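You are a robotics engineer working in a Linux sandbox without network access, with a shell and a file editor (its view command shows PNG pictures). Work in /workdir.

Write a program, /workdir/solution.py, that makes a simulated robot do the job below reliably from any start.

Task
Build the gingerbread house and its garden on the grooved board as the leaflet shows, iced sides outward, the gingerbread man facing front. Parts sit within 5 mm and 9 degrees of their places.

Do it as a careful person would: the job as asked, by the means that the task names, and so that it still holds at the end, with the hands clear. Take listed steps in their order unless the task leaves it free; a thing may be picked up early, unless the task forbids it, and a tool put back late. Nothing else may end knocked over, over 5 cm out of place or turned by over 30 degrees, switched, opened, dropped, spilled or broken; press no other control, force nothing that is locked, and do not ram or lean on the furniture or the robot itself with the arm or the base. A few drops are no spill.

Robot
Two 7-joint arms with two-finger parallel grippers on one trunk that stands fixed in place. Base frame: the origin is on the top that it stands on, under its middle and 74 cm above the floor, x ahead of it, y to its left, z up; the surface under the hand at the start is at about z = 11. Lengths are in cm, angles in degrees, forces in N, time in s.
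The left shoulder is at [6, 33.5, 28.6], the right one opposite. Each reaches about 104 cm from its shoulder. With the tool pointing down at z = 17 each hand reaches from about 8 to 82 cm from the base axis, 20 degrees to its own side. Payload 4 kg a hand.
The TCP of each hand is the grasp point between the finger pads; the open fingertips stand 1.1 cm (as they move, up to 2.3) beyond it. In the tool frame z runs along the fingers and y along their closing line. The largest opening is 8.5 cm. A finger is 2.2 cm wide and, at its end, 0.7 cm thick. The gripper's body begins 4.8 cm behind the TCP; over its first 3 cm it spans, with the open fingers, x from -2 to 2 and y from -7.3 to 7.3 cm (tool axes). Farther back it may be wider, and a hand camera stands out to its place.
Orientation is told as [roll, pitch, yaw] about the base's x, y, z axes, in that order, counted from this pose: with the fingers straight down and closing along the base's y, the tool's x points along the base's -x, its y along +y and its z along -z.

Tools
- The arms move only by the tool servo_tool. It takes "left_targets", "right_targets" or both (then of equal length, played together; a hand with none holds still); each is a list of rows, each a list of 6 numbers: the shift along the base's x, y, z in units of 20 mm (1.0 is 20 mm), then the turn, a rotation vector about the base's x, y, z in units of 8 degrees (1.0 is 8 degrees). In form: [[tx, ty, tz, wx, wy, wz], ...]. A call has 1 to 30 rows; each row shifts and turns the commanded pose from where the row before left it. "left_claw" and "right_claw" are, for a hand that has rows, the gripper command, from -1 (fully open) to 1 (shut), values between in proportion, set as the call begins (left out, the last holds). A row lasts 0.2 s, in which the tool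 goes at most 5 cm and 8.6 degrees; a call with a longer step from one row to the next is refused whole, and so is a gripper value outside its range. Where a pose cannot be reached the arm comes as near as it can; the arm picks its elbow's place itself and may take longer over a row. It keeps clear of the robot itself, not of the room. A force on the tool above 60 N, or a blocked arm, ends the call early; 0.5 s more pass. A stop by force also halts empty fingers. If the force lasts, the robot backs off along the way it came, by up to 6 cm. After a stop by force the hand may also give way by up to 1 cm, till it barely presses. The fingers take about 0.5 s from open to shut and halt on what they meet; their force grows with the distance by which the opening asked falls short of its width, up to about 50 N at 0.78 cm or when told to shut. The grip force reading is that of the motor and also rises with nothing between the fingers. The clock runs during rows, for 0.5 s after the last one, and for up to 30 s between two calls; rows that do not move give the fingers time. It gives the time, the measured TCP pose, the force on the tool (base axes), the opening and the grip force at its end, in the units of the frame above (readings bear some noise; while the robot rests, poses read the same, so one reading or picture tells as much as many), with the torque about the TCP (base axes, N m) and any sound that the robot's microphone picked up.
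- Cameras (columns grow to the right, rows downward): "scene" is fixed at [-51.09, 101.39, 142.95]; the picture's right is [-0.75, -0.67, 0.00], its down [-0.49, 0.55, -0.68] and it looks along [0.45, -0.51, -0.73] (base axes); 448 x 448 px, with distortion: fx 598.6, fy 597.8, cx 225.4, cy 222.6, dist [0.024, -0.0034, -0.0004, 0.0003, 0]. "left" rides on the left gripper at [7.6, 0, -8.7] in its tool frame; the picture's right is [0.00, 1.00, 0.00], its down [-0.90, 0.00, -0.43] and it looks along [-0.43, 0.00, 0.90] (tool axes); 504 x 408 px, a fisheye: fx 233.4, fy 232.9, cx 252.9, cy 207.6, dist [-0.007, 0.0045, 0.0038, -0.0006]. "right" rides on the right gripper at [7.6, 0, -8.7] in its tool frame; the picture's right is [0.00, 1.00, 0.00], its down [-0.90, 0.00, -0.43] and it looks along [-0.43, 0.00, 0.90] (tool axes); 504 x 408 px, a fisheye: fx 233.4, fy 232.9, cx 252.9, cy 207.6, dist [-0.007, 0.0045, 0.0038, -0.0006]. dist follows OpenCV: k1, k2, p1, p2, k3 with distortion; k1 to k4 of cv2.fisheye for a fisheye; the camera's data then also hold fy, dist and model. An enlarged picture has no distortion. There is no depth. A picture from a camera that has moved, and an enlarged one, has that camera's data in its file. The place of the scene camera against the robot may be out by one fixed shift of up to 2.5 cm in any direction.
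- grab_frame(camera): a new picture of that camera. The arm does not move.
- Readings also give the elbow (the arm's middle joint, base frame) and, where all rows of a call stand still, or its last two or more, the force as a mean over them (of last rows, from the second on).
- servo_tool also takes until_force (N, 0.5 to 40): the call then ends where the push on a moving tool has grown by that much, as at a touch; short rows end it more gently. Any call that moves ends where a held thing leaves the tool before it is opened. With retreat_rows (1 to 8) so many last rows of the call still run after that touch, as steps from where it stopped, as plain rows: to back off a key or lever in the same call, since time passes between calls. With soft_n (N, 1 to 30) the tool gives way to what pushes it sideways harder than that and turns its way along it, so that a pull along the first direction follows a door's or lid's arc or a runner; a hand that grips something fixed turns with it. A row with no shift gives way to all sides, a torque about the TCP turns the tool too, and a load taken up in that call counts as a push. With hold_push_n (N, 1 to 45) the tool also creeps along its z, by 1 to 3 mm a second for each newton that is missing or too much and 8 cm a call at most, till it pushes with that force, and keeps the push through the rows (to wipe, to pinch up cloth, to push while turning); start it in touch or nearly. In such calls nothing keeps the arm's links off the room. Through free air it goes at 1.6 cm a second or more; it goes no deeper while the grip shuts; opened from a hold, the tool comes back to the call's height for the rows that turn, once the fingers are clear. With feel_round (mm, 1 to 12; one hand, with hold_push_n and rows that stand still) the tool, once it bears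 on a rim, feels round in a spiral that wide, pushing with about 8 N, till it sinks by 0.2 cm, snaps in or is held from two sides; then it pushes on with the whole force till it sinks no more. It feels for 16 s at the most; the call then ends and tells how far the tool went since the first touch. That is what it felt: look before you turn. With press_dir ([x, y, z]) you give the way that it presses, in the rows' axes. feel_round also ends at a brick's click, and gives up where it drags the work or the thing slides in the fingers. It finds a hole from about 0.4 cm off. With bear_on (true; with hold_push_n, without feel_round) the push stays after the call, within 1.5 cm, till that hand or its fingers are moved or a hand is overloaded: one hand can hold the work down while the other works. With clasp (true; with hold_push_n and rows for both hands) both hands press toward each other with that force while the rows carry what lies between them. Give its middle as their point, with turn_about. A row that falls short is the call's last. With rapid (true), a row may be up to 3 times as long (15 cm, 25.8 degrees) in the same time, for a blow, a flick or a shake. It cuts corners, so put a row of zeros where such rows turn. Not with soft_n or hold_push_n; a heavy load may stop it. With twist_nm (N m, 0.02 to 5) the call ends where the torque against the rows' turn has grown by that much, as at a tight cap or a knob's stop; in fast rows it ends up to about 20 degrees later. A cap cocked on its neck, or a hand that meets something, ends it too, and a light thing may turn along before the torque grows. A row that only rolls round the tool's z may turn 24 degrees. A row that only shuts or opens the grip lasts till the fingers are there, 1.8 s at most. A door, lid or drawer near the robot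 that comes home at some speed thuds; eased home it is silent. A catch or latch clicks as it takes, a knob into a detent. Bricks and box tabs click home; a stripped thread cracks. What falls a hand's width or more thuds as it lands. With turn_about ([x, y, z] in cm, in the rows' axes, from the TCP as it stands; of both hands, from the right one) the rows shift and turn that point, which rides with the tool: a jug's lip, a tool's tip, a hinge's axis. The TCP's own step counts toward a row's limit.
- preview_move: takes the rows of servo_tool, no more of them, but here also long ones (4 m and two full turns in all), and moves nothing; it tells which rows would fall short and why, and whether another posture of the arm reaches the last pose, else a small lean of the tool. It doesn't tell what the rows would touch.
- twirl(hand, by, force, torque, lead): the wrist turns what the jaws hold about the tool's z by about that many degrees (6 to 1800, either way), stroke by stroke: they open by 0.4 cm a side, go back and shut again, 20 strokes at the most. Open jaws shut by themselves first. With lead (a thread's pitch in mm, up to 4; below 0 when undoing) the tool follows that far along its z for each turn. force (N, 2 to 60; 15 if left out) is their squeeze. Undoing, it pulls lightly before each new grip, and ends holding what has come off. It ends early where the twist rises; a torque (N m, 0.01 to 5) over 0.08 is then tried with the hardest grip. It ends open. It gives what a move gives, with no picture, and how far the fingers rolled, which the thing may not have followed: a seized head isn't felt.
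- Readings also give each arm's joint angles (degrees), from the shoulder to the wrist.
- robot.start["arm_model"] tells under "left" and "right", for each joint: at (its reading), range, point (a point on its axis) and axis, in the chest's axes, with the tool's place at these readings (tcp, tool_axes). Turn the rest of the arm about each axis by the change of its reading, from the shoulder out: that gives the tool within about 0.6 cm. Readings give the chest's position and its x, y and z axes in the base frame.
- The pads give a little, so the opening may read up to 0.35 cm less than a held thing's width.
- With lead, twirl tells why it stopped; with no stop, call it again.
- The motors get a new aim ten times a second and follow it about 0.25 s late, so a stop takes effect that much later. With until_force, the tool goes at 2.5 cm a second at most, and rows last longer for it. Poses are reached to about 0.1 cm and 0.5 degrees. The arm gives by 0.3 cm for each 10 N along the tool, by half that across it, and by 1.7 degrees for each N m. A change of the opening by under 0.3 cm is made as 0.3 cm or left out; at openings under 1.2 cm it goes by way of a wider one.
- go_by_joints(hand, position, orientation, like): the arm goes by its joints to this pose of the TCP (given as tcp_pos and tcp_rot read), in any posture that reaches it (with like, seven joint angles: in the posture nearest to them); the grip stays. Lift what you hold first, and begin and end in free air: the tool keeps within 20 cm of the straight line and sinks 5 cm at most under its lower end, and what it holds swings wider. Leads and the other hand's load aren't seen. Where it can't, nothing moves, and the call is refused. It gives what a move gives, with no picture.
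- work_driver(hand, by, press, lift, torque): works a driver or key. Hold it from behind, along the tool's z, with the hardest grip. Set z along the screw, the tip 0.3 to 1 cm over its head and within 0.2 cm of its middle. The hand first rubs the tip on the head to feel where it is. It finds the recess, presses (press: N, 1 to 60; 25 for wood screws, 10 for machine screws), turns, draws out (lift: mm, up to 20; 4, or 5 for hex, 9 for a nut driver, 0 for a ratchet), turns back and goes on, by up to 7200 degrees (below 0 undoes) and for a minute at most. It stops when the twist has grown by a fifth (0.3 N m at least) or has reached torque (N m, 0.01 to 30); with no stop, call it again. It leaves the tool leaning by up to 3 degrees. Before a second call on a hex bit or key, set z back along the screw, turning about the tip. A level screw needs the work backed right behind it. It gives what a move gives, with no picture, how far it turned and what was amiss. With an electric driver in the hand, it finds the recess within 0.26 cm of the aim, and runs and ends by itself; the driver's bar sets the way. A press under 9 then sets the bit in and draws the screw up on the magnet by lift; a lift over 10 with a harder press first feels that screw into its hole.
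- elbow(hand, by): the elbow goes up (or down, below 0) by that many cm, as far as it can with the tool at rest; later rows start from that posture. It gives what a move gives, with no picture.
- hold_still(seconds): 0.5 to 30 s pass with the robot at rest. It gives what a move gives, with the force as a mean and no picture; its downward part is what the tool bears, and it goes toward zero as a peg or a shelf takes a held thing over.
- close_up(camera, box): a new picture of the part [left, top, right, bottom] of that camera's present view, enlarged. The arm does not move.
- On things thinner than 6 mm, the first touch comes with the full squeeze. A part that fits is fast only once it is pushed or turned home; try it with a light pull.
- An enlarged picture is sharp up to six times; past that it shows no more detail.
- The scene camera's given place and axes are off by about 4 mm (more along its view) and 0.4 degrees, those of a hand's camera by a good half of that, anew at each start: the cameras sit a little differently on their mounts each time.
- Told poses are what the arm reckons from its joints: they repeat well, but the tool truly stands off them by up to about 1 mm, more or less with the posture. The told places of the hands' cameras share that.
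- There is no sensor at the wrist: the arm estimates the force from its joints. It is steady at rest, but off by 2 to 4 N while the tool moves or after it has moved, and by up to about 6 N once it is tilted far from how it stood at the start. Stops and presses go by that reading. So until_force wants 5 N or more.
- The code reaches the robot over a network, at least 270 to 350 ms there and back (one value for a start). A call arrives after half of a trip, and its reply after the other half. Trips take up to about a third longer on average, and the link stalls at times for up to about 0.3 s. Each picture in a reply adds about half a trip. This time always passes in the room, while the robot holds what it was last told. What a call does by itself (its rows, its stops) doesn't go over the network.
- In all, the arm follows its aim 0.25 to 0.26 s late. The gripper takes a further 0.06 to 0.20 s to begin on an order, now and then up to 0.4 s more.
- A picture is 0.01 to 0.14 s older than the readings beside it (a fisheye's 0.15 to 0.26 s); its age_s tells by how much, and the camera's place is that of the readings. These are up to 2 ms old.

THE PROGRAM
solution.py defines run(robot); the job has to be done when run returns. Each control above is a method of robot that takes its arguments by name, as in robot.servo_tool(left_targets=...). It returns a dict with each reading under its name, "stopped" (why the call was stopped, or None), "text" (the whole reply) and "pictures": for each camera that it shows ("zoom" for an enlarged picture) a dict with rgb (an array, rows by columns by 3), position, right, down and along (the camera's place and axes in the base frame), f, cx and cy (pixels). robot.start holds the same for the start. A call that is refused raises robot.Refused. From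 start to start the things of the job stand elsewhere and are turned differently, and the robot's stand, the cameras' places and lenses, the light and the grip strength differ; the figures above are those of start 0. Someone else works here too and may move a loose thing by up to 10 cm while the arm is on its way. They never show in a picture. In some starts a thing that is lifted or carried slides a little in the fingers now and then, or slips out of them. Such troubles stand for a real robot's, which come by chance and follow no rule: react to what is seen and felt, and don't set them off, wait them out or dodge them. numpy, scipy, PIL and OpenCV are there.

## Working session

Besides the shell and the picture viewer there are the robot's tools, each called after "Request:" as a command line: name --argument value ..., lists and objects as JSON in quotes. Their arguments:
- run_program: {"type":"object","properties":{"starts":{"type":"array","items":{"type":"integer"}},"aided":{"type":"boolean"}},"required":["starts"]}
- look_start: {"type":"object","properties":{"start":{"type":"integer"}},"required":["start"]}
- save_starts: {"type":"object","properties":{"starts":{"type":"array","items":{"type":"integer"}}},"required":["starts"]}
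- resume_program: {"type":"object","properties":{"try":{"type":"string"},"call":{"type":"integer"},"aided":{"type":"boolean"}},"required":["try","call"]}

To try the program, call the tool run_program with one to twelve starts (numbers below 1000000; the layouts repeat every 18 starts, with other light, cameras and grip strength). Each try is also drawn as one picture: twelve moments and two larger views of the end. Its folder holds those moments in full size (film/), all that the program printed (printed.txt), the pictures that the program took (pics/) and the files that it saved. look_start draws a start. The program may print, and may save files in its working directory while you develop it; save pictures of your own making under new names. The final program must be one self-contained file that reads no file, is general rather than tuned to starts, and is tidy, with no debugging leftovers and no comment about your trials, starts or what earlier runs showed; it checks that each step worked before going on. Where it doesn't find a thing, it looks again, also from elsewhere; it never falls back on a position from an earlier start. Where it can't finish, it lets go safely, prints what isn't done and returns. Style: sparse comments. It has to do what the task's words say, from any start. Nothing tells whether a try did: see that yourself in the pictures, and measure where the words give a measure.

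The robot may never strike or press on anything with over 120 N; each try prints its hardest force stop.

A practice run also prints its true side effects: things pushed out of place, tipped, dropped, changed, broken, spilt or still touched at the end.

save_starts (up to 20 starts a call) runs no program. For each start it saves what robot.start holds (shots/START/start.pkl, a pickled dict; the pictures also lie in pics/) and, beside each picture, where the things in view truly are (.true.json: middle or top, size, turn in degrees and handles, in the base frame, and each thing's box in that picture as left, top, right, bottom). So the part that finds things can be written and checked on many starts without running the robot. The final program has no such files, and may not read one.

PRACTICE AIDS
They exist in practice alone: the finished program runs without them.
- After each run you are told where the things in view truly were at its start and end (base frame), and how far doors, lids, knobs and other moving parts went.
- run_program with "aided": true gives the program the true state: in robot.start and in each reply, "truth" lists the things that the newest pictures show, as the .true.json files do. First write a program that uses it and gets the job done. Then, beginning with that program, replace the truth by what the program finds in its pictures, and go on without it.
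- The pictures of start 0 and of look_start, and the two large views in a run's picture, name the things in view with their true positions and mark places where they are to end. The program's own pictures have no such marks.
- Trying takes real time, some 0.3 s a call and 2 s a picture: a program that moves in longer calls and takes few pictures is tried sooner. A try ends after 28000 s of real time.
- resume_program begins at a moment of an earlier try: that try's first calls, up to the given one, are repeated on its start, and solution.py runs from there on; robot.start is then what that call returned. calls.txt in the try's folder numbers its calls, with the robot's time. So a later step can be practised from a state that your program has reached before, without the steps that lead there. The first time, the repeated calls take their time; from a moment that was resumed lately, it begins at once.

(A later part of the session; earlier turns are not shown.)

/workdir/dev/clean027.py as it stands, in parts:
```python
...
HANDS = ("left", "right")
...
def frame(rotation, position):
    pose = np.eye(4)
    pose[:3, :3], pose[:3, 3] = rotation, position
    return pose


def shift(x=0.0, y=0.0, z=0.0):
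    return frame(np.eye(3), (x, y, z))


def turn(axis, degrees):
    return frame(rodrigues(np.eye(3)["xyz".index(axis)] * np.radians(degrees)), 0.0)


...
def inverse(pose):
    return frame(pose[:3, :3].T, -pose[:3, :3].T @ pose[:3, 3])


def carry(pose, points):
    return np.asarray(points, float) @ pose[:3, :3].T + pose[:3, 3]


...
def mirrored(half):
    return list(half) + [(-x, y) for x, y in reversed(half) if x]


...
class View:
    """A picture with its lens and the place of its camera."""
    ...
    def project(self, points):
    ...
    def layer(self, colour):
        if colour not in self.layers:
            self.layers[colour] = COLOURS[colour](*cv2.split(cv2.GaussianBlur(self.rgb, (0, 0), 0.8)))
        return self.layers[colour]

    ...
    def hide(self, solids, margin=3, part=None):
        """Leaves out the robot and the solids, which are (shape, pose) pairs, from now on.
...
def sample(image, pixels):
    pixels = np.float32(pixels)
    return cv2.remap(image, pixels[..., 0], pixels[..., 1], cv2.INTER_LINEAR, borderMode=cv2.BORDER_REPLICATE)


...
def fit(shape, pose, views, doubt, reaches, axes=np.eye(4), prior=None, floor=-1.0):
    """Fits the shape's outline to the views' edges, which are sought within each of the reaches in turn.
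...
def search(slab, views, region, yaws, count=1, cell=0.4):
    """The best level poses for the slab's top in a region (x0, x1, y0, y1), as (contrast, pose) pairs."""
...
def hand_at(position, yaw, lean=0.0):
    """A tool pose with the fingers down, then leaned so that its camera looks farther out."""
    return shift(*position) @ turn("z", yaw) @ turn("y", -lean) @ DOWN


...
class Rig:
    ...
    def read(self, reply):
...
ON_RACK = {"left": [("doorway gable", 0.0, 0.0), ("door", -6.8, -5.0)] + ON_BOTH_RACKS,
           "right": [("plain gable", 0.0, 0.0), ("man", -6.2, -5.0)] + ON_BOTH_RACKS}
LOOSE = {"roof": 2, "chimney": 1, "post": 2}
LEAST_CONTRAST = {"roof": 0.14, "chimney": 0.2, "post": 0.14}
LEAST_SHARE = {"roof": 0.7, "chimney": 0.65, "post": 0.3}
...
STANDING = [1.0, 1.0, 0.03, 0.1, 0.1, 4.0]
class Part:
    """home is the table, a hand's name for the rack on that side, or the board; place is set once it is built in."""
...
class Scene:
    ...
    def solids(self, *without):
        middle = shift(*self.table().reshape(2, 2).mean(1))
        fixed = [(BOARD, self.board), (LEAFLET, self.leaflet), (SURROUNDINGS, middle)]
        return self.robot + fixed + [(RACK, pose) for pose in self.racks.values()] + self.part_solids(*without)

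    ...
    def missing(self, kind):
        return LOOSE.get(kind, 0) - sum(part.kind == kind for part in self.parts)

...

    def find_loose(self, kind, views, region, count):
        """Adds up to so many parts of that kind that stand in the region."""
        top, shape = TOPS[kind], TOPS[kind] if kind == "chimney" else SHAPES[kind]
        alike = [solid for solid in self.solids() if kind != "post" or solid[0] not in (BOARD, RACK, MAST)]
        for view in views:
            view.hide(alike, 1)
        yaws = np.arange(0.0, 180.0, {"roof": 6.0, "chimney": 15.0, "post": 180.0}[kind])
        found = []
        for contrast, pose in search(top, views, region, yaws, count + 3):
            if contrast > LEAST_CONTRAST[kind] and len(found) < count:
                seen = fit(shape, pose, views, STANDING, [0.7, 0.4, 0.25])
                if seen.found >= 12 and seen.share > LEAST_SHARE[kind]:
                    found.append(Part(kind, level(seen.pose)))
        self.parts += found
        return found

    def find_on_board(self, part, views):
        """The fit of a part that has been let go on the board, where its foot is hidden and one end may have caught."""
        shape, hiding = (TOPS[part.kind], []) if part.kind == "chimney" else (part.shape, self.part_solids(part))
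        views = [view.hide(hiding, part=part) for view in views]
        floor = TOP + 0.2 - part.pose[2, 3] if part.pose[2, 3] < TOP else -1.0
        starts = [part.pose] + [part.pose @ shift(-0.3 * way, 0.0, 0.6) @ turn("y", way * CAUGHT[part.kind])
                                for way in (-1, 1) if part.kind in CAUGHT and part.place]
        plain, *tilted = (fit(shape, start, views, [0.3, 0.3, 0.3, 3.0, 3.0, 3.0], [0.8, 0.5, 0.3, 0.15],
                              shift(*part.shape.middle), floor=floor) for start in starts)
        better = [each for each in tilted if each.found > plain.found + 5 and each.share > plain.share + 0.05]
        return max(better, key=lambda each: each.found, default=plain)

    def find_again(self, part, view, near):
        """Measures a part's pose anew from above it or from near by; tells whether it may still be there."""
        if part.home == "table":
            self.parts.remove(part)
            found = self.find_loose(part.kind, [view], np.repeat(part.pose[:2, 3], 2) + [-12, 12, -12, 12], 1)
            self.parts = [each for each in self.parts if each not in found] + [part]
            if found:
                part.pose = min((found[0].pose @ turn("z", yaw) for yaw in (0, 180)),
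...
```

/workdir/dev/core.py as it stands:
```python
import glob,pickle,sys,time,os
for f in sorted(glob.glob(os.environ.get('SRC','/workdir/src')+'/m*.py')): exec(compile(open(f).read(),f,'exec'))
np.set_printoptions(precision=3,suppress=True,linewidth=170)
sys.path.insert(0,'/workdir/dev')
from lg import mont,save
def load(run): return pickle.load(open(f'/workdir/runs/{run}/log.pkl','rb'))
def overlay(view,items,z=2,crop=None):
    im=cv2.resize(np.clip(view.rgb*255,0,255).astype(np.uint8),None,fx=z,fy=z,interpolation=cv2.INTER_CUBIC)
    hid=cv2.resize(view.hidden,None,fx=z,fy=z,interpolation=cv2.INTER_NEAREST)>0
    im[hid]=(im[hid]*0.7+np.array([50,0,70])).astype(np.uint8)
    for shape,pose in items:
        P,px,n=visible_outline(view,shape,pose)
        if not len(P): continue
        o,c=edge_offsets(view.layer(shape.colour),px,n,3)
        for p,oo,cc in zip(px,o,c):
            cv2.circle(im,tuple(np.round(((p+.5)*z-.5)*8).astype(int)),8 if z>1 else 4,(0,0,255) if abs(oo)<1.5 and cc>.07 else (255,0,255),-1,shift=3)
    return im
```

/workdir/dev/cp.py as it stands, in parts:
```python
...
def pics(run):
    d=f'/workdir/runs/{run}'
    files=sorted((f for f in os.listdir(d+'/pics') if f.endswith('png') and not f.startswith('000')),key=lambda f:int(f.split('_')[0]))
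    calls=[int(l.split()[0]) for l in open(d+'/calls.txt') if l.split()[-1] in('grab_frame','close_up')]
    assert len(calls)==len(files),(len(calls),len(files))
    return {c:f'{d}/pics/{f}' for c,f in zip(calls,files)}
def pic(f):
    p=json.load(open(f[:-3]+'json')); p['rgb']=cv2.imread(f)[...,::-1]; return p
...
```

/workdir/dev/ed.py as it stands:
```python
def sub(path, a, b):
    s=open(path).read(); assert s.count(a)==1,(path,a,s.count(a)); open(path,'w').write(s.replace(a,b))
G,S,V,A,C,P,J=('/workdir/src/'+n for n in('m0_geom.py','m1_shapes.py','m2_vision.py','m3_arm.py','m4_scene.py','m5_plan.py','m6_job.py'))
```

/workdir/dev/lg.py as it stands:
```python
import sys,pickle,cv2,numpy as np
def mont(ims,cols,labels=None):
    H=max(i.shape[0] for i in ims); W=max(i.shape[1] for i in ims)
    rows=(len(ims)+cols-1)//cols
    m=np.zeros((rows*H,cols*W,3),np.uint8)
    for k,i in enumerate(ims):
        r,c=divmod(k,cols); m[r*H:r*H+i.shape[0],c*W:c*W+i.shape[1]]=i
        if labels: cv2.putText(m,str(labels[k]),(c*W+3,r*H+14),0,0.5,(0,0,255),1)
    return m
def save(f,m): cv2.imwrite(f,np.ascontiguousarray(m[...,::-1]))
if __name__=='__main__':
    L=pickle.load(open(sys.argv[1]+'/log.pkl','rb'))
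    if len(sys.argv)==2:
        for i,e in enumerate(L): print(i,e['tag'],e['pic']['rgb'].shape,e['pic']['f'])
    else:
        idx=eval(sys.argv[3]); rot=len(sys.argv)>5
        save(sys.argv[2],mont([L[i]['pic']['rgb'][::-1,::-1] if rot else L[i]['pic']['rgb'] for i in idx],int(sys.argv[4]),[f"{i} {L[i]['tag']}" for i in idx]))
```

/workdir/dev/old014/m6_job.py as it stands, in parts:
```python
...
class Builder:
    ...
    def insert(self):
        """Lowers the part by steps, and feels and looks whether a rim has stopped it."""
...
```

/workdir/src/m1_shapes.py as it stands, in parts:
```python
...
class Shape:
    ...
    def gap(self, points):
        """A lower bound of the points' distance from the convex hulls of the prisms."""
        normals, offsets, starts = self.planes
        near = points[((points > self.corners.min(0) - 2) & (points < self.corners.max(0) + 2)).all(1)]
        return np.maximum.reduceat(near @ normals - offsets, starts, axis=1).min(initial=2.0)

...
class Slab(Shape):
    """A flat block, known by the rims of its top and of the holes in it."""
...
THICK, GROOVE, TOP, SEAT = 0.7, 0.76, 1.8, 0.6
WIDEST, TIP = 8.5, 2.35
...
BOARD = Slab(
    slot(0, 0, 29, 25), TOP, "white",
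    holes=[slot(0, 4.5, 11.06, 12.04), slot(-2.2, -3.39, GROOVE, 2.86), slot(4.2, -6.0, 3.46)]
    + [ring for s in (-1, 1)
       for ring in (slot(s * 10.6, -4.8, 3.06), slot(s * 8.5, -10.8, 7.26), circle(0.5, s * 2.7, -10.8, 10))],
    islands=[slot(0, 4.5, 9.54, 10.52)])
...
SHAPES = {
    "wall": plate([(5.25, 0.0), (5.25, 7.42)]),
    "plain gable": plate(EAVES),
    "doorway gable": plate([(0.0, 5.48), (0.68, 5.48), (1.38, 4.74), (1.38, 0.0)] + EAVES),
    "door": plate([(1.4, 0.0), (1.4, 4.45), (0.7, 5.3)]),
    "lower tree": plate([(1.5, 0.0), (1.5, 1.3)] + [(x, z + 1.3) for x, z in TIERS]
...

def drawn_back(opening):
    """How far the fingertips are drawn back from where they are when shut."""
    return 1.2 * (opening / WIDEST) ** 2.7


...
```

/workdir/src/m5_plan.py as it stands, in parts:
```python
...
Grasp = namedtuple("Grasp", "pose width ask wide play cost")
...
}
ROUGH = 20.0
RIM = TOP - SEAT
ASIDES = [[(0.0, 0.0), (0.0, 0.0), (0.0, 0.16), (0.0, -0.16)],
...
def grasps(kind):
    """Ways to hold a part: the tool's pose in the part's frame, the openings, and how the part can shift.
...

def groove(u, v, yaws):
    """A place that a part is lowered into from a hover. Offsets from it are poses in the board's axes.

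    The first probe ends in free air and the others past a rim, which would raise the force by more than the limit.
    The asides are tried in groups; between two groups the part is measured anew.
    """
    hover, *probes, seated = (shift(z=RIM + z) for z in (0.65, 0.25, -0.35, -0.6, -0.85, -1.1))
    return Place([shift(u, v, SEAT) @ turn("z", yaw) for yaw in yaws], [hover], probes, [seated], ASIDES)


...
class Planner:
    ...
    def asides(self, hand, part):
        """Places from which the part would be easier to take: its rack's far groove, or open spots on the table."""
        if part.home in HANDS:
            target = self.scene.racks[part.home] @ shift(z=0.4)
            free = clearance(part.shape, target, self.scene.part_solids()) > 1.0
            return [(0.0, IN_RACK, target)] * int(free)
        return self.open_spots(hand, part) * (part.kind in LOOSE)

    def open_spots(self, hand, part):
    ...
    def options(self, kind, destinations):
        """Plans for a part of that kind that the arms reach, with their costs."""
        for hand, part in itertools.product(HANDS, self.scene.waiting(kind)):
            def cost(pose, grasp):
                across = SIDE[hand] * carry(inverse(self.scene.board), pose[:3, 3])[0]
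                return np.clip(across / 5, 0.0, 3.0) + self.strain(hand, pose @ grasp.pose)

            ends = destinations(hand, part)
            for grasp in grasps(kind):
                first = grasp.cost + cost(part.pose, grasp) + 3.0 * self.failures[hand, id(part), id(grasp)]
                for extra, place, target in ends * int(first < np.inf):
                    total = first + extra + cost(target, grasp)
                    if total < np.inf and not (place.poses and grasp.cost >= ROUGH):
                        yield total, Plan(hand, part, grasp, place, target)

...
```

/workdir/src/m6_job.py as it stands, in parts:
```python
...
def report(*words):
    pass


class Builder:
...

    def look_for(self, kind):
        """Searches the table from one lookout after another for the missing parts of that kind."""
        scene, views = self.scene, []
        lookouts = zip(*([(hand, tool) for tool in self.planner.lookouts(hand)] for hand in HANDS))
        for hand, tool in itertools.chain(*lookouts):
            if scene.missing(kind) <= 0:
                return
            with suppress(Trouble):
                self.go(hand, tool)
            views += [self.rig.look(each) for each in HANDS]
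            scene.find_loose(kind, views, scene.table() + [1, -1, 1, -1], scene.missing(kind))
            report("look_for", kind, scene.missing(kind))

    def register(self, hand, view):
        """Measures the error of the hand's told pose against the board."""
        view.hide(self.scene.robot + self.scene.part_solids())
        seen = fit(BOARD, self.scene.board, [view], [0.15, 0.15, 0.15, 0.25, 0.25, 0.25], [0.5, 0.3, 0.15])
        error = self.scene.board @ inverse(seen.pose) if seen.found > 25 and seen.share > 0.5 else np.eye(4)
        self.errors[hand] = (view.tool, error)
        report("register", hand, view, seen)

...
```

View /workdir/runs/032_start7/film.png

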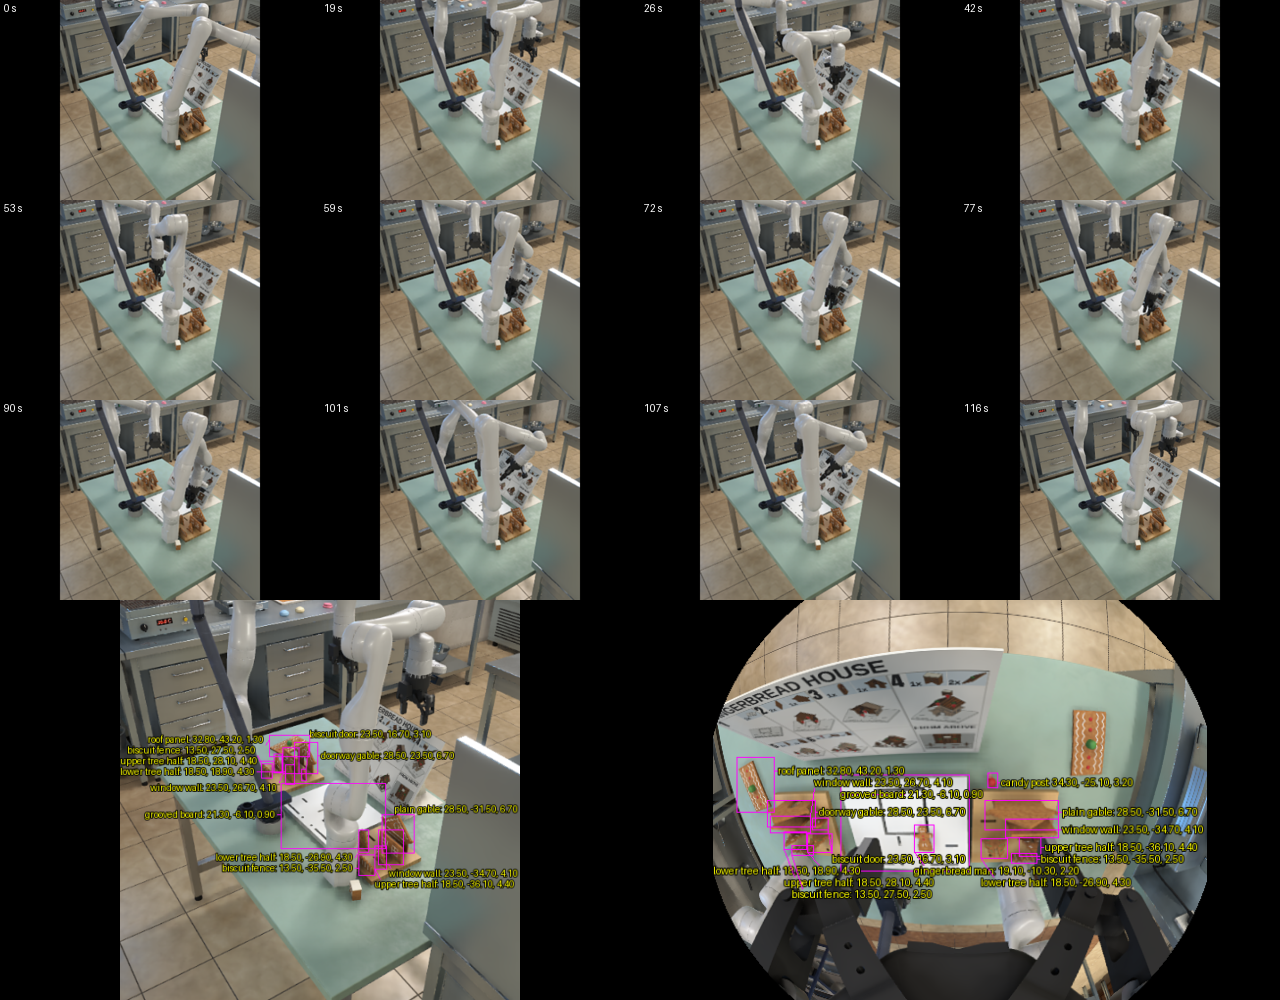

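```bash
cd /workdir; python3 - <<'E'
import sys; sys.path.insert(0,'dev')
from core import *
d=load('032_start7'); L=d['log']
for i in (19,20,21,25,26):
    n,k,r=L[i]
    print(i+1,n,{a:(len(b) if isinstance(b,list) else b) for a,b in k.items()})
    print('  ',r['time_s'],r['right_tcp_pos'],r['right_tcp_rot'],r['right_opening'],r['right_gripper_force'],r['right_wrist_force'],r['stopped'],r.get('heard'))
print(np.array(L[25][1]['right_targets']).round(2))
print(L[25][2]['text'][:1500])
for i in range(18,30):
    for t in L[i][2].get('truth') or []:
        if 'man' in t['name']: print(i+1,t)
E
```

```text
20 servo_tool {'right_targets': 2, 'right_claw': 0.5458823529411765}
   48.0 [23.87, -25.31, 8.1] [-0.1, -15.3, -179.8] 2.05 4.7 [0.0, -0.8, 0.0] None None
21 servo_tool {'right_targets': 4}
   49.6 [23.89, -25.27, 10.67] [-0.1, -15.3, -179.8] 2.05 5.4 [-1.2, -0.5, 0.1] None None
22 servo_tool {'right_targets': 10}
   52.6 [14.16, -6.23, 26.68] [0.1, 0.0, 179.7] 2.05 5.4 [0.2, -0.5, 0.7] None None
26 servo_tool {'right_targets': 12}
   56.6 [16.04, -10.44, 15.47] [-0.7, -15.3, -179.0] 1.87 0.0 [0.4, -1.3, 0.1] stopped in row 7 (right hand): the held thing left the tool; the commanded pose is now the measured one thud
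27 servo_tool {'right_targets': 7, 'right_claw': 1.0}
   59.2 [25.09, -25.38, 17.47] [0.1, -15.1, 179.7] 0.0 39.7 [1.3, -1.5, 0.6] None None
[[ 0.05 -0.57 -0.45 -0.16  0.32  0.01]
 [ 0.11 -1.01 -0.8  -0.19  0.68  0.06]
 [ 0.33 -0.57 -0.59  0.14  0.68  0.02]
 [ 0.4   0.04 -0.09  0.27  0.22 -0.01]
 [ 0.    0.   -0.84  0.   -0.   -0.  ]
 [ 0.    0.   -1.68  0.    0.    0.  ]
 [ 0.    0.   -1.68  0.    0.    0.  ]
 [ 0.    0.   -0.84  0.    0.    0.  ]
 [ 0.    0.   -0.31  0.    0.    0.  ]
 [ 0.    0.   -0.62  0.    0.    0.  ]
 [ 0.    0.   -0.31  0.    0.    0.  ]
 [ 0.    0.    0.    0.    0.    0.  ]]
time_s: 56.6
left_tcp_pos: [22.84, 9.62, 33.18]
left_tcp_rot: [-0.2, -35.2, -116.8]
left_wrist_force: [0.6, 1.1, 0.4]
left_moment: [0.13, 0.08, 0.02]
left_opening: 8.53
left_gripper_force: 0.2
left_joint angles: [-4.8, -3.7, -19.7, 116.1, -36.3, 78.7, -66.9]
left_elbow: [3.01, 33.31, 70.6]
right_tcp_pos: [16.04, -10.44, 15.47]
right_tcp_rot: [-0.7, -15.3, -179.0]
right_wrist_force: [0.4, -1.3, 0.1]
right_moment: [0.21, 0.02, 0.03]
right_opening: 1.87
right_gripper_force: 0.0
right_joint angles: [24.1, 15.0, -31.6, 127.7, -6.7, 48.0, -49.6]
right_elbow: [15.92, -29.31, 69.29]
right joints allow a turn about the tool's z of: [140.0, -330.0]
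chest position: [-0.01, 0.0, 28.56]
chest axes: [[1.0, 0.0, 0.0], [0.0, 1.0, 0.0], [0.0, 0.0, 1.0]]
heard: thud
stopped in row 7 (right hand): the held thing left the tool; the commanded pose is now the measured one
19 {'name': 'gingerbread man', 'centre': [23.5, -25.3, 3.9], 'size': [4.6, 0.7, 7.0], 'yaw': -90.0, 'tilt': 0, 'foot_top_z': [0.4, 7.4]}
20 {'name': 'gingerbread man', 'centre': [23.5, -25.3, 3.9], 'size': [4.6, 0.7, 7.0], 'yaw': -90.0, 'tilt': 0, 'foot_top_z': [0.4, 7.4]}
21 {'name': 'gingerbread man', 'centre': [23.5, -25.3, 6.5], 'size': [4.6, 0.7, 7.0], 'yaw': -90.0, 'tilt': 1, 'foot_top_z': [2.9, 10.0]}
22 {'name': 'gingerbread man', 'centre': [14.9, -6.3, 22.5], 'size': [4.6, 0.7, 7.0], 'yaw': -90.0, 'tilt': 16, 'foot_top_z': [19.1, 26.0]}
23 {'name': 'gingerbread man', 'centre': [14.9, -6.3, 22.5], 'size': [4.6, 0.7, 7.0], 'yaw': -90.0, 'tilt': 16, 'foot_top_z': [19.0, 26.0]}
24 {'name': 'gingerbread man', 'centre': [15.0, -6.3, 22.5], 'size': [4.6, 0.7, 7.0], 'yaw': -90.0, 'tilt': 16, 'foot_top_z': [19.1, 26.0]}
25 {'name': 'gingerbread man', 'centre': [14.9, -6.3, 22.5], 'size': [4.6, 0.7, 7.0], 'yaw': -90.0, 'tilt': 16, 'foot_top_z': [19.0, 26.0]}
26 {'name': 'gingerbread man', 'centre': [19.1, -10.3, 2.2], 'size': [4.6, 0.7, 7.0], 'yaw': -88.0, 'tilt': 90, 'foot_top_z': [1.8, 2.5]}
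27 {'name': 'gingerbread man', 'centre': [19.1, -10.3, 2.2], 'size': [4.6, 0.7, 7.0], 'yaw': -88.0, 'tilt': 90, 'foot_top_z': [1.8, 2.5]}
28 {'name': 'gingerbread man', 'centre': [19.1, -10.3, 2.2], 'size': [4.6, 0.7, 7.0], 'yaw': -88.0, 'tilt': 90, 'foot_top_z': [1.8, 2.5]}
29 {'name': 'gingerbread man', 'centre': [19.1, -10.3, 2.2], 'size': [4.6, 0.7, 7.0], 'yaw': -88.0, 'tilt': 90, 'foot_top_z': [1.8, 2.5]}
30 {'name': 'gingerbread man', 'centre': [19.1, -10.3, 2.2], 'size': [4.6, 0.7, 7.0], 'yaw': -88.0, 'tilt': 90, 'foot_top_z': [1.8, 2.5]}
```

```bash
cd /workdir; python3 - <<'E'
import glob,pickle,os,re
n=0; runs=0
for f in sorted(glob.glob('runs/*/log.pkl')):
    try: d=pickle.load(open(f,'rb'))
    except Exception as e: continue
    L=d['log'] if isinstance(d,dict) else d
    runs+=1
    for i,e in enumerate(L):
        try: n_,k,r=e
        except Exception: continue
        if r.get('heard') or (r.get('stopped') and 'left the tool' in r['stopped']):
            h='left' if 'left hand' in (r.get('stopped') or '') else 'right'
            print(f.split('/')[1],i+1,r.get('heard'),(r.get('stopped') or '')[:60],r.get(h+'_tcp_pos'),r.get(h+'_opening'),r.get(h+'_gripper_force'))
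print(runs)
E
```

```text
013_start11 119 crash  [34.0, 9.29, 5.55] 0.68 2.5
013_start3 192 crash stopped in row 2 (right hand): the held thing left the tool; [60.43, -26.26, 5.12] 2.6 0.1
013_start5 410 None stopped in row 2 (right hand): the held thing left the tool; [14.63, -13.76, 6.56] 1.68 10.3
014_start0 154 None stopped in row 2 (left hand): the held thing left the tool;  [36.47, 48.84, 3.41] 2.12 5.8
014_start1 151 None stopped in row 2 (left hand): the held thing left the tool;  [14.96, 65.58, 3.38] 2.0 0.0
014_start1 178 None stopped in row 1 (right hand): the held thing left the tool; [15.75, -21.23, 3.71] 1.96 0.0
014_start11 182 None stopped in row 2 (left hand): the held thing left the tool;  [21.14, 53.31, 3.34] 1.99 2.8
014_start11 203 None stopped in row 1 (right hand): the held thing left the tool; [22.41, -45.49, 3.43] 1.99 2.4
014_start12 170 None stopped in row 2 (left hand): the held thing left the tool;  [26.42, 51.61, 4.46] 1.96 0.0
014_start12 180 None stopped in row 2 (right hand): the held thing left the tool; [19.86, -25.99, 3.45] 1.99 2.9
014_start16 134 None stopped in row 2 (right hand): the held thing left the tool; [18.5, -56.09, 3.34] 1.96 0.7
014_start16 160 None stopped in row 1 (left hand): the held thing left the tool;  [22.84, 36.39, 3.77] 2.0 0.1
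014_start2 137 None stopped in row 1 (left hand): the held thing left the tool;  [18.14, 59.28, 3.63] 2.0 0.1
014_start2 140 thud  [26.26, -9.26, 33.18] 8.53 0.0
014_start2 147 None stopped in row 2 (right hand): the held thing left the tool; [34.6, -36.76, 3.35] 1.91 0.1
014_start3 155 None stopped in row 2 (left hand): the held thing left the tool;  [33.63, 59.58, 3.22] 2.0 0.2
014_start3 177 None stopped in row 2 (right hand): the held thing left the tool; [24.22, -37.99, 3.44] 2.03 3.2
014_start9 134 None stopped in row 2 (left hand): the held thing left the tool;  [14.95, 49.51, 3.35] 1.99 0.1
015_start1 51 None stopped in row 2 (right hand): the held thing left the tool; [15.8, -21.12, 3.37] 2.0 0.1
015_start12 46 None stopped in row 2 (right hand): the held thing left the tool; [19.99, -25.97, 3.4] 2.06 2.7
015_start12 47 None stopped in row 1 (right hand): the held thing left the tool; [19.99, -25.96, 3.4] 1.99 2.0
015_start2 39 None stopped in row 1 (right hand): the held thing left the tool; [34.6, -36.82, 3.36] 2.0 0.0
015_start9 17 None stopped in row 2 (left hand): the held thing left the tool;  [14.99, 49.54, 3.42] 1.95 1.0
015_start9 32 None stopped in row 2 (right hand): the held thing left the tool; [22.37, -35.41, 3.4] 2.04 3.0
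016_start9 111 None stopped in row 2 (right hand): the held thing left the tool; [22.27, -35.46, 3.38] 2.04 0.6
020_start18 351 None stopped in row 6 (left hand): the held thing left the tool;  [27.24, 10.62, 5.72] 0.68 3.8
020_start24 385 None stopped in row 4 (left hand): the held thing left the tool;  [18.82, -31.64, 6.93] 0.68 3.7
020_start32 132 None stopped in row 4 (right hand): the held thing left the tool; [23.74, 16.28, 8.11] 0.68 3.8
021_start42 381 crash  [40.74, -42.82, 42.58] 8.52 0.2
021_start43 217 crash stopped in row 2 (right hand): the held thing left the tool; [4.54, -42.78, 5.22] 2.65 0.0
022_start2 256 crash  [26.32, -9.24, 33.09] 8.53 0.1
022_start2 276 None stopped in row 2 (left hand): the held thing left the tool;  [18.09, 59.42, 3.38] 2.0 0.0
022_start40 88 crash stopped in row 2 (right hand): the held thing left the tool; [50.47, -26.8, 5.25] 2.61 0.1
022_start40 114 None stopped in row 2 (right hand): the held thing left the tool; [38.62, -10.36, 8.24] 1.91 0.3
022_start40 219 crash  [27.69, -4.55, 33.13] 8.53 0.1
022_start40 233 None stopped in row 2 (left hand): the held thing left the tool;  [36.04, 61.31, 3.24] 2.12 7.3
022_start40 239 None stopped in row 2 (left hand): the held thing left the tool;  [36.03, 61.26, 3.22] 2.12 4.5
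022_start40 275 None stopped in row 2 (left hand): the held thing left the tool;  [36.04, 61.29, 3.18] 1.8 0.2
022_start43 204 crash  [22.92, -22.13, 33.21] 8.49 0.2
022_start44 254 crash  [27.64, -9.03, 33.27] 8.52 0.1
032_start7 26 thud stopped in row 7 (right hand): the held thing left the tool; [16.04, -10.44, 15.47] 1.87 0.0
131
```

```bash
cd /workdir; python3 - <<'E'
import glob,re,collections,numpy as np
ins=collections.defaultdict(list); hov=collections.defaultdict(list)
for f in sorted(glob.glob('runs/0[23]*/notes.txt')):
    kind=None
    for l in open(f):
        m=re.match(r'(\d+) \d+s plan == (.*?) (left|right) ',l)
        if m: kind=m[2]; first=True; continue
        m=re.match(r'(\d+) \d+s (inspect|hover) (\d+)/(\d+) \((.*?)\)\((.*?)\).* g([\d.]+)/([\d.]+)',l)
        if m:
            v=np.array((m[5]+' '+m[6]).split(),float)
            if m[2]=='inspect' and first: ins[kind].append((f.split('/')[1],int(m[1]),v,float(m[7]),float(m[8]))); first=False; fh=True
            elif m[2]=='hover' and fh: hov[kind].append((f.split('/')[1],int(m[1]),v,float(m[7]),float(m[8]))); fh=False
np.set_printoptions(precision=2,suppress=True)
for name,D in (('inspect',ins),('hover',hov)):
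  for k,a in D.items():
    z=np.array([x[2][2] for x in a]); g=np.array([x[4] for x in a])
    print(name,k,len(a),'z pct',np.percentile(z,[0,5,50,95,100]),'grip',np.percentile(g,[0,50,100]), [(x[0],x[1],round(x[2][2],2)) for x in a if x[2][2]<np.median(z)-0.25][:5])
E
grep -n -B12 -A3 "^114 " runs/022_start40/notes.txt | cut -c1-170 | head -40
```

```text
inspect plain gable 52 z pct [-0.23 -0.21 -0.14  0.    0.29] grip [2.4  3.25 4.2 ] []
inspect wall 100 z pct [-0.27 -0.18 -0.07  0.04  0.11] grip [2.2 3.1 3.9] []
inspect doorway gable 50 z pct [-0.22 -0.15 -0.07  0.04  0.06] grip [2.3 3.3 4. ] []
inspect door 50 z pct [-0.18 -0.13  0.04  0.1   0.14] grip [2.5 3.7 4.8] []
inspect roof 105 z pct [-0.2  -0.15 -0.01  0.13  0.22] grip [2.5 3.5 4.6] []
inspect chimney 48 z pct [-0.29 -0.18 -0.04  0.13  0.45] grip [1.6 3.4 5.1] []
inspect lower tree 98 z pct [-0.23 -0.15 -0.05  0.03  0.13] grip [2.7 3.6 4.5] []
inspect upper tree 98 z pct [-0.22 -0.11 -0.02  0.11  0.16] grip [2.2 3.2 4. ] []
inspect man 50 z pct [-0.15 -0.12  0.08  0.24  0.31] grip [3.9  5.05 6.  ] []
inspect fence 108 z pct [-0.43 -0.15  0.    0.13  1.58] grip [ 0.   3.8 32.5] [('021_start42', 753, np.float64(-0.43))]
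inspect post 99 z pct [-0.1  -0.06  0.03  0.13  0.18] grip [3.5 4.3 6.2] []
hover plain gable 51 z pct [-0.18 -0.16 -0.01  0.08  0.11] grip [2.6 3.4 4.4] []
hover wall 100 z pct [-0.07  0.07  0.18  0.29  0.35] grip [2.3 3.1 4. ] []
hover doorway gable 50 z pct [-0.07 -0.05  0.02  0.1   0.16] grip [2.3 3.2 4.4] []
hover door 50 z pct [-0.04  0.    0.07  0.14  0.15] grip [2.8 3.7 4.8] []
hover roof 104 z pct [-0.16 -0.1   0.04  0.13  0.17] grip [2.7 3.5 4.5] []
hover chimney 48 z pct [-0.15 -0.05  0.01  0.07  0.08] grip [1.9  3.65 5.1 ] []
hover lower tree 98 z pct [-0.05 -0.03  0.03  0.07  0.14] grip [2.4 3.6 4.6] []
hover upper tree 98 z pct [-0.1  -0.04  0.03  0.11  0.13] grip [2.1 3.1 4.4] []
hover man 49 z pct [-0.13 -0.06  0.    0.14  0.19] grip [3.6 4.9 6.3] []
hover fence 97 z pct [-0.14 -0.03  0.05  0.16  0.27] grip [2.8 3.9 5.1] []
hover post 98 z pct [-0.04 -0.03  0.02  0.05  0.08] grip [3.3 4.3 5.8] []
```

```bash
cd /workdir; cat dev/cp.py | head -30; python3 dev/cp.py 032_start7 18 23 25
```

```text
import sys,os,json,cv2,numpy as np
sys.path.insert(0,'/workdir/dev')
def pics(run):
    d=f'/workdir/runs/{run}'
    files=sorted((f for f in os.listdir(d+'/pics') if f.endswith('png') and not f.startswith('000')),key=lambda f:int(f.split('_')[0]))
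    calls=[int(l.split()[0]) for l in open(d+'/calls.txt') if l.split()[-1] in('grab_frame','close_up')]
    assert len(calls)==len(files),(len(calls),len(files))
    return {c:f'{d}/pics/{f}' for c,f in zip(calls,files)}
def pic(f):
    p=json.load(open(f[:-3]+'json')); p['rgb']=cv2.imread(f)[...,::-1]; return p
if __name__=='__main__':
    P=pics(sys.argv[1]); t=[]
    for c in map(int,sys.argv[2:]):
        im=cv2.imread(P[c]); im=cv2.resize(im,(400,400*im.shape[0]//im.shape[1]),interpolation=cv2.INTER_AREA); im=np.pad(im,((0,400-im.shape[0]),(0,0),(0,0)))
        cv2.putText(im,str(c),(4,18),0,.6,(0,0,255),2); t.append(im)
    while len(t)%4: t.append(np.zeros_like(t[0]))
    cv2.imwrite('/workdir/dev/a.png',np.vstack([np.hstack(t[i:i+4]) for i in range(0,len(t),4)]))
```

View /workdir/dev/a.png

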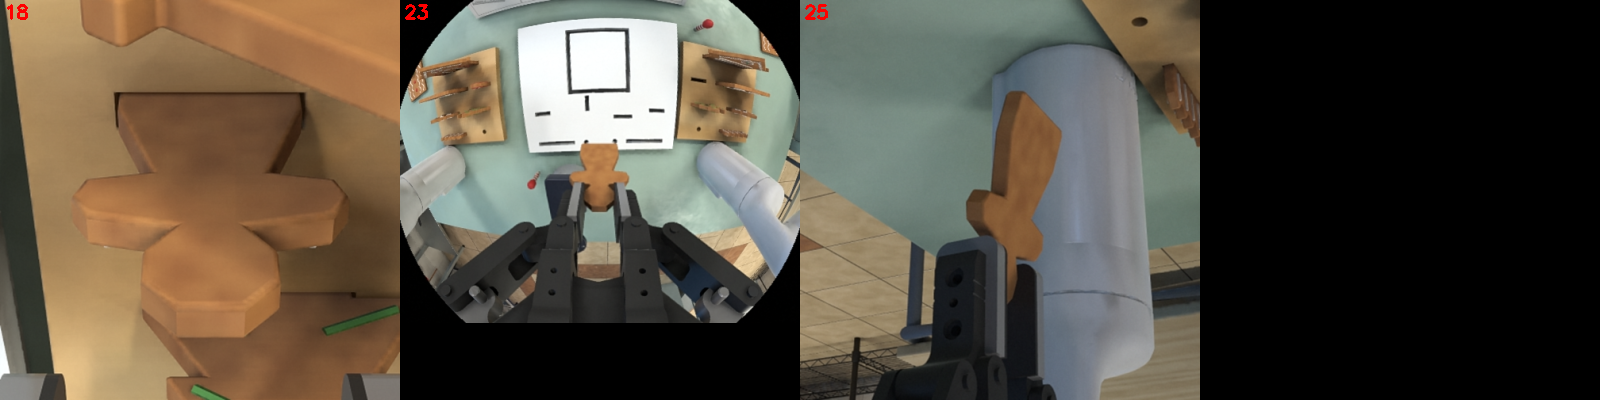

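```bash
cd /workdir; ls runs | grep -E "^02[234]"; cat runs/022_start40/printed.txt | head -40 | cut -c1-200
```

```text
022_start2
022_start40
022_start43
022_start44
023_start40
023_start42
023_start43
024_start19
024_start28
024_start33
024_start40
024_start42
024_start43
chimney narrow 0 2.742:2.75/0.9 2.709:2.75/0.6 2.675:2.75/4.5 done
chimney wide 0 3.944:4.00/0.2 3.911:3.97/2.6 3.877:3.97/4.9 done
chimney rough 34 2.775:2.81/1.4 2.742:2.81/1.7 2.708:2.81/2.0 2.675:2.81/5.6 2.642:2.81/5.5 2.608:2.61/0.1! done
man 0 1.969:2.03/1.9 1.936:2.00/5.1 1.902:2.00/5.0 1.869:1.91/0.3 1.836:1.80/0.0 1.802:1.80/0.1 1.769:1.80/0.1 1.736:1.68/0.1 1.702:1.68/0.0 done
post 0 1.559:1.68/1.9 1.526:1.68/4.6 1.492:1.68/4.3 1.459:1.68/6.6 1.426:1.65/7.8 1.392:1.65/8.2 1.359:1.65/13.5 1.326:1.65/15.5 done
door 30 0.654:0.72/4.8 0.621:0.72/4.6 0.587:0.84/48.1! done
roof 0 2.015:2.12/4.0 1.982:2.12/7.3 1.948:2.12/4.5 1.915:1.91/0.5 1.882:1.91/0.3 1.848:1.91/0.7 1.815:1.88/2.7 1.782:1.88/2.8 1.748:1.80/0.2 done
Not in place: plain gable, wall, wall, doorway gable, door, roof, roof, chimney, lower tree, lower tree, upper tree, upper tree, man, fence, fence, post, post
placed 0
```

```bash
cd /workdir; cat > dev/z2.py <<'E'
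from core import *
from cp import pics,pic
P=pics('032_start7'); d=load('032_start7'); sn=d['snaps'][0]
t=[]
for c,h in ((54,'left'),(55,'right'),(56,'left'),(57,'right')):
    v=View(pic(P[c]),sn['mounts'][h]); print(c,P[c][-16:],v.pose[:3,3])
    xs,ys=np.arange(24,14,-.02),np.arange(-7,-14,-.02)
    g=np.stack(np.meshgrid(xs,ys,2.5,indexing='ij'),-1)[:,:,0]
    im=(sample(v.rgb,v.project(g))*255).astype(np.uint8)[...,::-1].copy()
    for sgn in (1,):
        pose=shift(19.1-3.5,-10.3,2.15)@turn('z',-88)@turn('x',-90)
        ring=carry(pose,SHAPES['man'].prisms[0][0]); px=np.c_[(-7-ring[:,1])/.02,(24-ring[:,0])/.02]
        cv2.polylines(im,[px.astype(np.int32)],True,(255,0,0),1)
    t.append(im)
cv2.imwrite('dev/a.png',np.hstack(t))
E
python3 dev/z2.py
```

```text
54 ics/069_zoom.png [25.735 -6.256 33.541]
55 ics/070_zoom.png [ 27.742 -31.858  35.98 ]
56 ics/071_zoom.png [25.735 -6.257 33.541]
57 ics/072_zoom.png [ 27.732 -31.858  35.98 ]
```

View /workdir/dev/a.png

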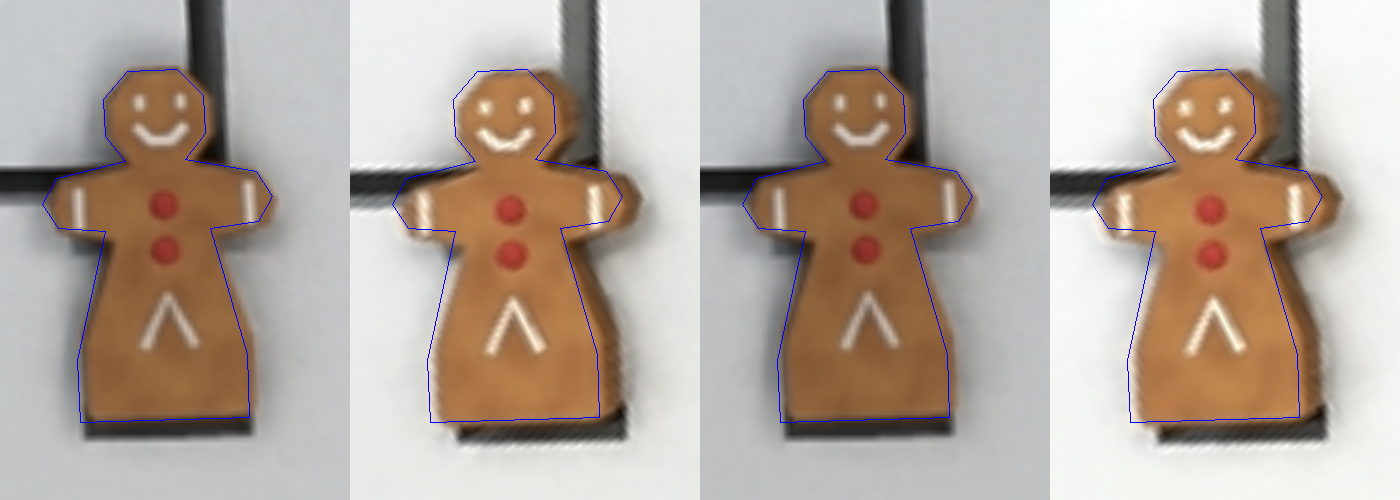

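```bash
cd /workdir
mkdir -p dev/old032; cp src/m*.py dev/wrap.py dev/old032/; grep -n "report" src/m4_scene.py src/m6_job.py | cut -c1-170; sed -n '/def find_again/,/^# ---/p' src/m4_scene.py; sed -n '/def complete/,/def build/p' src/m6_job.py; cat dev/core.py | head -60
```

```text
src/m4_scene.py:129:        report("sighted", part, view, seen)
src/m6_job.py:8:def report(*words):
src/m6_job.py:100:        report("seams", [round(carry(MOUNT, s)[1], 3) for s in seams], [[round(carry(MOUNT, seam(v))[1], 3) for v in views[h]] for h in HANDS])
src/m6_job.py:123:            report("look_for", kind, scene.missing(kind))
src/m6_job.py:131:        report("register", hand, view, seen)
src/m6_job.py:183:        report("plan", plan)
src/m6_job.py:188:        report("again", part, planned)
src/m6_job.py:196:        report("near", part, before)
src/m6_job.py:224:            report("down", hand, grasp)
src/m6_job.py:226:            report("grip", hand, grasp)
src/m6_job.py:229:                report("grip", hand, grasp)
src/m6_job.py:252:        report("inspect", self.plan, views, seen, prior)
src/m6_job.py:269:        report("steer", self.plan, keys[-1], self.held)
src/m6_job.py:285:        report("hover", self.plan, views, seen, tool @ self.held, loose)
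src/m6_job.py:301:            report("miss", aside)
src/m6_job.py:312:        report("probe", self.plan, views, seen, tool @ self.held, slide, 0.0)
src/m6_job.py:386:        report("released", part, views, part.seen, part.pose)
src/m6_job.py:395:            report("off", part.kind)
src/m6_job.py:431:                report("trouble", trouble)
    def find_again(self, part, view, near):
        """Measures a part's pose anew from above it or from near by; tells whether it may still be there."""
        if part.home == "table":
            self.parts.remove(part)
            found = self.find_loose(part.kind, [view], np.repeat(part.pose[:2, 3], 2) + [-12, 12, -12, 12], 1)
            self.parts = [each for each in self.parts if each not in found] + [part]
            if found:
                part.pose = min((found[0].pose @ turn("z", yaw) for yaw in (0, 180)),
                                key=lambda pose: part.shape.miss(pose, part.pose))
                return True
        if part.home in HANDS and not near:
            self.measure_rack(part.home, [view], [0.3, 0.3, 0.03, 0.1, 0.1, 1.0], [0.5, 0.3, 0.2])
            return True
        view.hide(self.part_solids(part), part=part)
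        seen = self.find_on_board(part, [view]) if part.home == "board" else fit(
            EDGE_ON.get(part.kind, part.shape), part.pose, [view], [0.15, 0.2, 0.03, 0.3, 0.1, 0.4], [0.45, 0.3, 0.15],
            floor=1.4 if part.home in HANDS else -1.0)
        report("sighted", part, view, seen)
        if seen.share > 0.4:
            part.pose = seen.pose
        return seen.share > 0.3 or seen.expected < 15 or part.kind not in LOOSE
    def complete(self, kind):
        setbacks = 0
        for _ in range(15):
            if not self.planner.vacancies(kind):
                return
            try:
                self.step(kind, setbacks)
            except Impasse as impasse:
                print(f"The {kind} has to wait: {impasse}.")
                break
            except Trouble as trouble:
                report("trouble", trouble)
                setbacks += 1
                if self.plan and self.rig.squeeze[self.plan.hand] < 0.7:
                    self.plan.part.pose, self.plan = self.origin, None
        if self.plan:
            self.put_back()

    def build(self):
import glob,pickle,sys,time,os
for f in sorted(glob.glob(os.environ.get('SRC','/workdir/src')+'/m*.py')): exec(compile(open(f).read(),f,'exec'))
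np.set_printoptions(precision=3,suppress=True,linewidth=170)
sys.path.insert(0,'/workdir/dev')
from lg import mont,save
def load(run): return pickle.load(open(f'/workdir/runs/{run}/log.pkl','rb'))
def overlay(view,items,z=2,crop=None):
    im=cv2.resize(np.clip(view.rgb*255,0,255).astype(np.uint8),None,fx=z,fy=z,interpolation=cv2.INTER_CUBIC)
    hid=cv2.resize(view.hidden,None,fx=z,fy=z,interpolation=cv2.INTER_NEAREST)>0
    im[hid]=(im[hid]*0.7+np.array([50,0,70])).astype(np.uint8)
    for shape,pose in items:
        P,px,n=visible_outline(view,shape,pose)
        if not len(P): continue
        o,c=edge_offsets(view.layer(shape.colour),px,n,3)
        for p,oo,cc in zip(px,o,c):
            cv2.circle(im,tuple(np.round(((p+.5)*z-.5)*8).astype(int)),8 if z>1 else 4,(0,0,255) if abs(oo)<1.5 and cc>.07 else (255,0,255),-1,shift=3)
    return im
```

```bash
cd /workdir/dev; python3 - <<'E'
from ed import *
sub(S,'''

def drawn_back(opening):''','''BUTTONS = [(0.0, -0.4, 3.4), (0.0, -0.4, 4.3)]


def lies(pose):
    return pose[2, 2] < 0.5


@cache
def laid(kind, floor):
    """The outline of a part that lies face up on a floor, and the part's pose in that outline's frame."""
    shape = SHAPES[kind]
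    ring, half, tilt = shape.parts[0][0], shape.corners[:, 1].max(), -90.0
    if kind == "post":
        ring, half, tilt = mirrored([(0.45, 1.4), (0.45, 4.0), (0.84, 4.8), (0.84, 5.4), (0.55, 6.15)]), 0.45, -85.6
    return (Slab(np.subtract(ring, (0.0, shape.middle[2])), floor + 2 * half, shape.colour),
            shift(0.0, -shape.middle[2], floor + half) @ turn("x", tilt))


def drawn_back(opening):''')
sub(C,'''LEAST_CONTRAST =''','''COUNTS = Counter(LOOSE) + Counter(kind for hand in HANDS for kind, _, _ in ON_RACK[hand])
LEAST_CONTRAST =''')
sub(C,'''return LOOSE.get(kind, 0) - sum(''','''return COUNTS[kind] - sum(''')
sub(C,'''        self.parts += found
        return found
''','''        self.parts += found
        return found

    def find_fallen(self, kind, views, region):
        """Adds a part of that kind that lies flat in the region, on the table or on the board."""
        fits = []
        for floor in (0.0, TOP):
            outline, lying = laid(kind, floor)
            for view in views:
                view.hide([solid for solid in self.solids() if not (floor and solid[0] is BOARD)], 1)
            for _, pose in search(outline, views, region, np.arange(0.0, 360.0, 10.0), 3):
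                if (BOARD.gap(carry(inverse(self.board) @ pose, [(0.0, 0.0, 1.0)])) < 0.0) == bool(floor):
                    fits += [fit(SHAPES[kind], pose @ turn("z", yaw) @ lying, views, STANDING, [0.7, 0.4, 0.25],
                                 inverse(lying)) for yaw in (0, 180)]
        seen = max(fits, key=merit, default=None)
        report("fallen", kind, views, seen)
        if not seen or seen.found < 20 or seen.share < 0.6:
            return []
        buttons = [sample(view.layer("red"), view.project(carry(seen.pose, [BUTTONS]))).min() for view in views]
        self.parts.append(Part(kind, seen.pose @ turn("z", 180 * (kind == "man" and max(buttons) < 0.1))))
        return self.parts[-1:]
''')
sub(C,'''        if part.home == "table":
            self.parts.remove(part)
            found = self.find_loose(part.kind, [view], np.repeat(part.pose[:2, 3], 2) + [-12, 12, -12, 12], 1)
''','''        if part.home == "table" and (part.kind in LOOSE or lies(part.pose)):
            self.parts.remove(part)
            find = self.find_fallen if lies(part.pose) else self.find_loose
            found = find(part.kind, [view], np.repeat(part.pose[:2, 3], 2) + [-12, 12, -12, 12])
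''')
sub(C,'def find_loose(self, kind, views, region, count):','def find_loose(self, kind, views, region, count=1):')
sub(C,'''        return seen.share > 0.3 or seen.expected < 15 or part.kind not in LOOSE''','''        return seen.share > 0.3 or seen.expected < 15 or (part.kind not in LOOSE and part.home != "table")''')
sub(P,'''ROUGH = 20.0
''','''PINCHES = {
    "door": (3.7, 0.22, 2.8, 2.72),
    "lower tree": (5.9, 0.22, 3.8, 3.72),
    "upper tree": (4.6, 0.22, 3.8, 3.72),
    "man": (6.1, 0.22, 2.0, 1.93),
    "fence": (2.6, 0.22, 7.2, 7.125),
    "post": (5.1, 0.6, 1.68, 1.525),
    "chimney": (3.0, 1.1, 3.8, 3.72),
}
ROUGH = 20.0
''')
sub(P,'''def groove(u, v, yaws):''','''@cache
def pinches(kind):
    """Ways to take a lying part by its edges and stand it up. The fingers' corners reach a depth past its middle."""
    found = []
    for yaw, lean, side in itertools.product((90, 270), (45, 55, 65, 75), (-1, 1)) if kind in PINCHES else ():
        z, depth, width, ask = PINCHES[kind]
        pose = hand_at((0.0, 0.0, z + 0.2), yaw, side * lean)
        down = np.sign(pose[1, 2])
        pose = shift(y=down * depth) @ pose @ shift(-1.1 * down * np.sign(pose[1, 0]), 0.0, drawn_back(width) - TIP)
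        found.append(Grasp(pose, width, ask, min(width + 1.3, WIDEST), np.array([0.4, 0.08, 0.4, 3.0, 4.0, 3.0]),
                           ROUGH + abs(lean - 55) / 20))
    return found


def groove(u, v, yaws):''')
sub(P,'''            for grasp in grasps(kind):''','''            for grasp in pinches(kind) if lies(part.pose) else grasps(kind):''')
sub(P,'''        return self.open_spots(hand, part) * (part.kind in LOOSE)''','''        return self.open_spots(hand, part)''')
s=open(J).read(); i=s.index('    def look_for'); print(s[i:s.index('    def register')])
E
```

```text
    def look_for(self, kind):
        """Searches the table from one lookout after another for the missing parts of that kind."""
        scene, views = self.scene, []
        lookouts = zip(*([(hand, tool) for tool in self.planner.lookouts(hand)] for hand in HANDS))
        for hand, tool in itertools.chain(*lookouts):
            if scene.missing(kind) <= 0:
                return
            with suppress(Trouble):
                self.go(hand, tool)
            views += [self.rig.look(each) for each in HANDS]
            scene.find_loose(kind, views, scene.table() + [1, -1, 1, -1], scene.missing(kind))
            report("look_for", kind, scene.missing(kind))
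```

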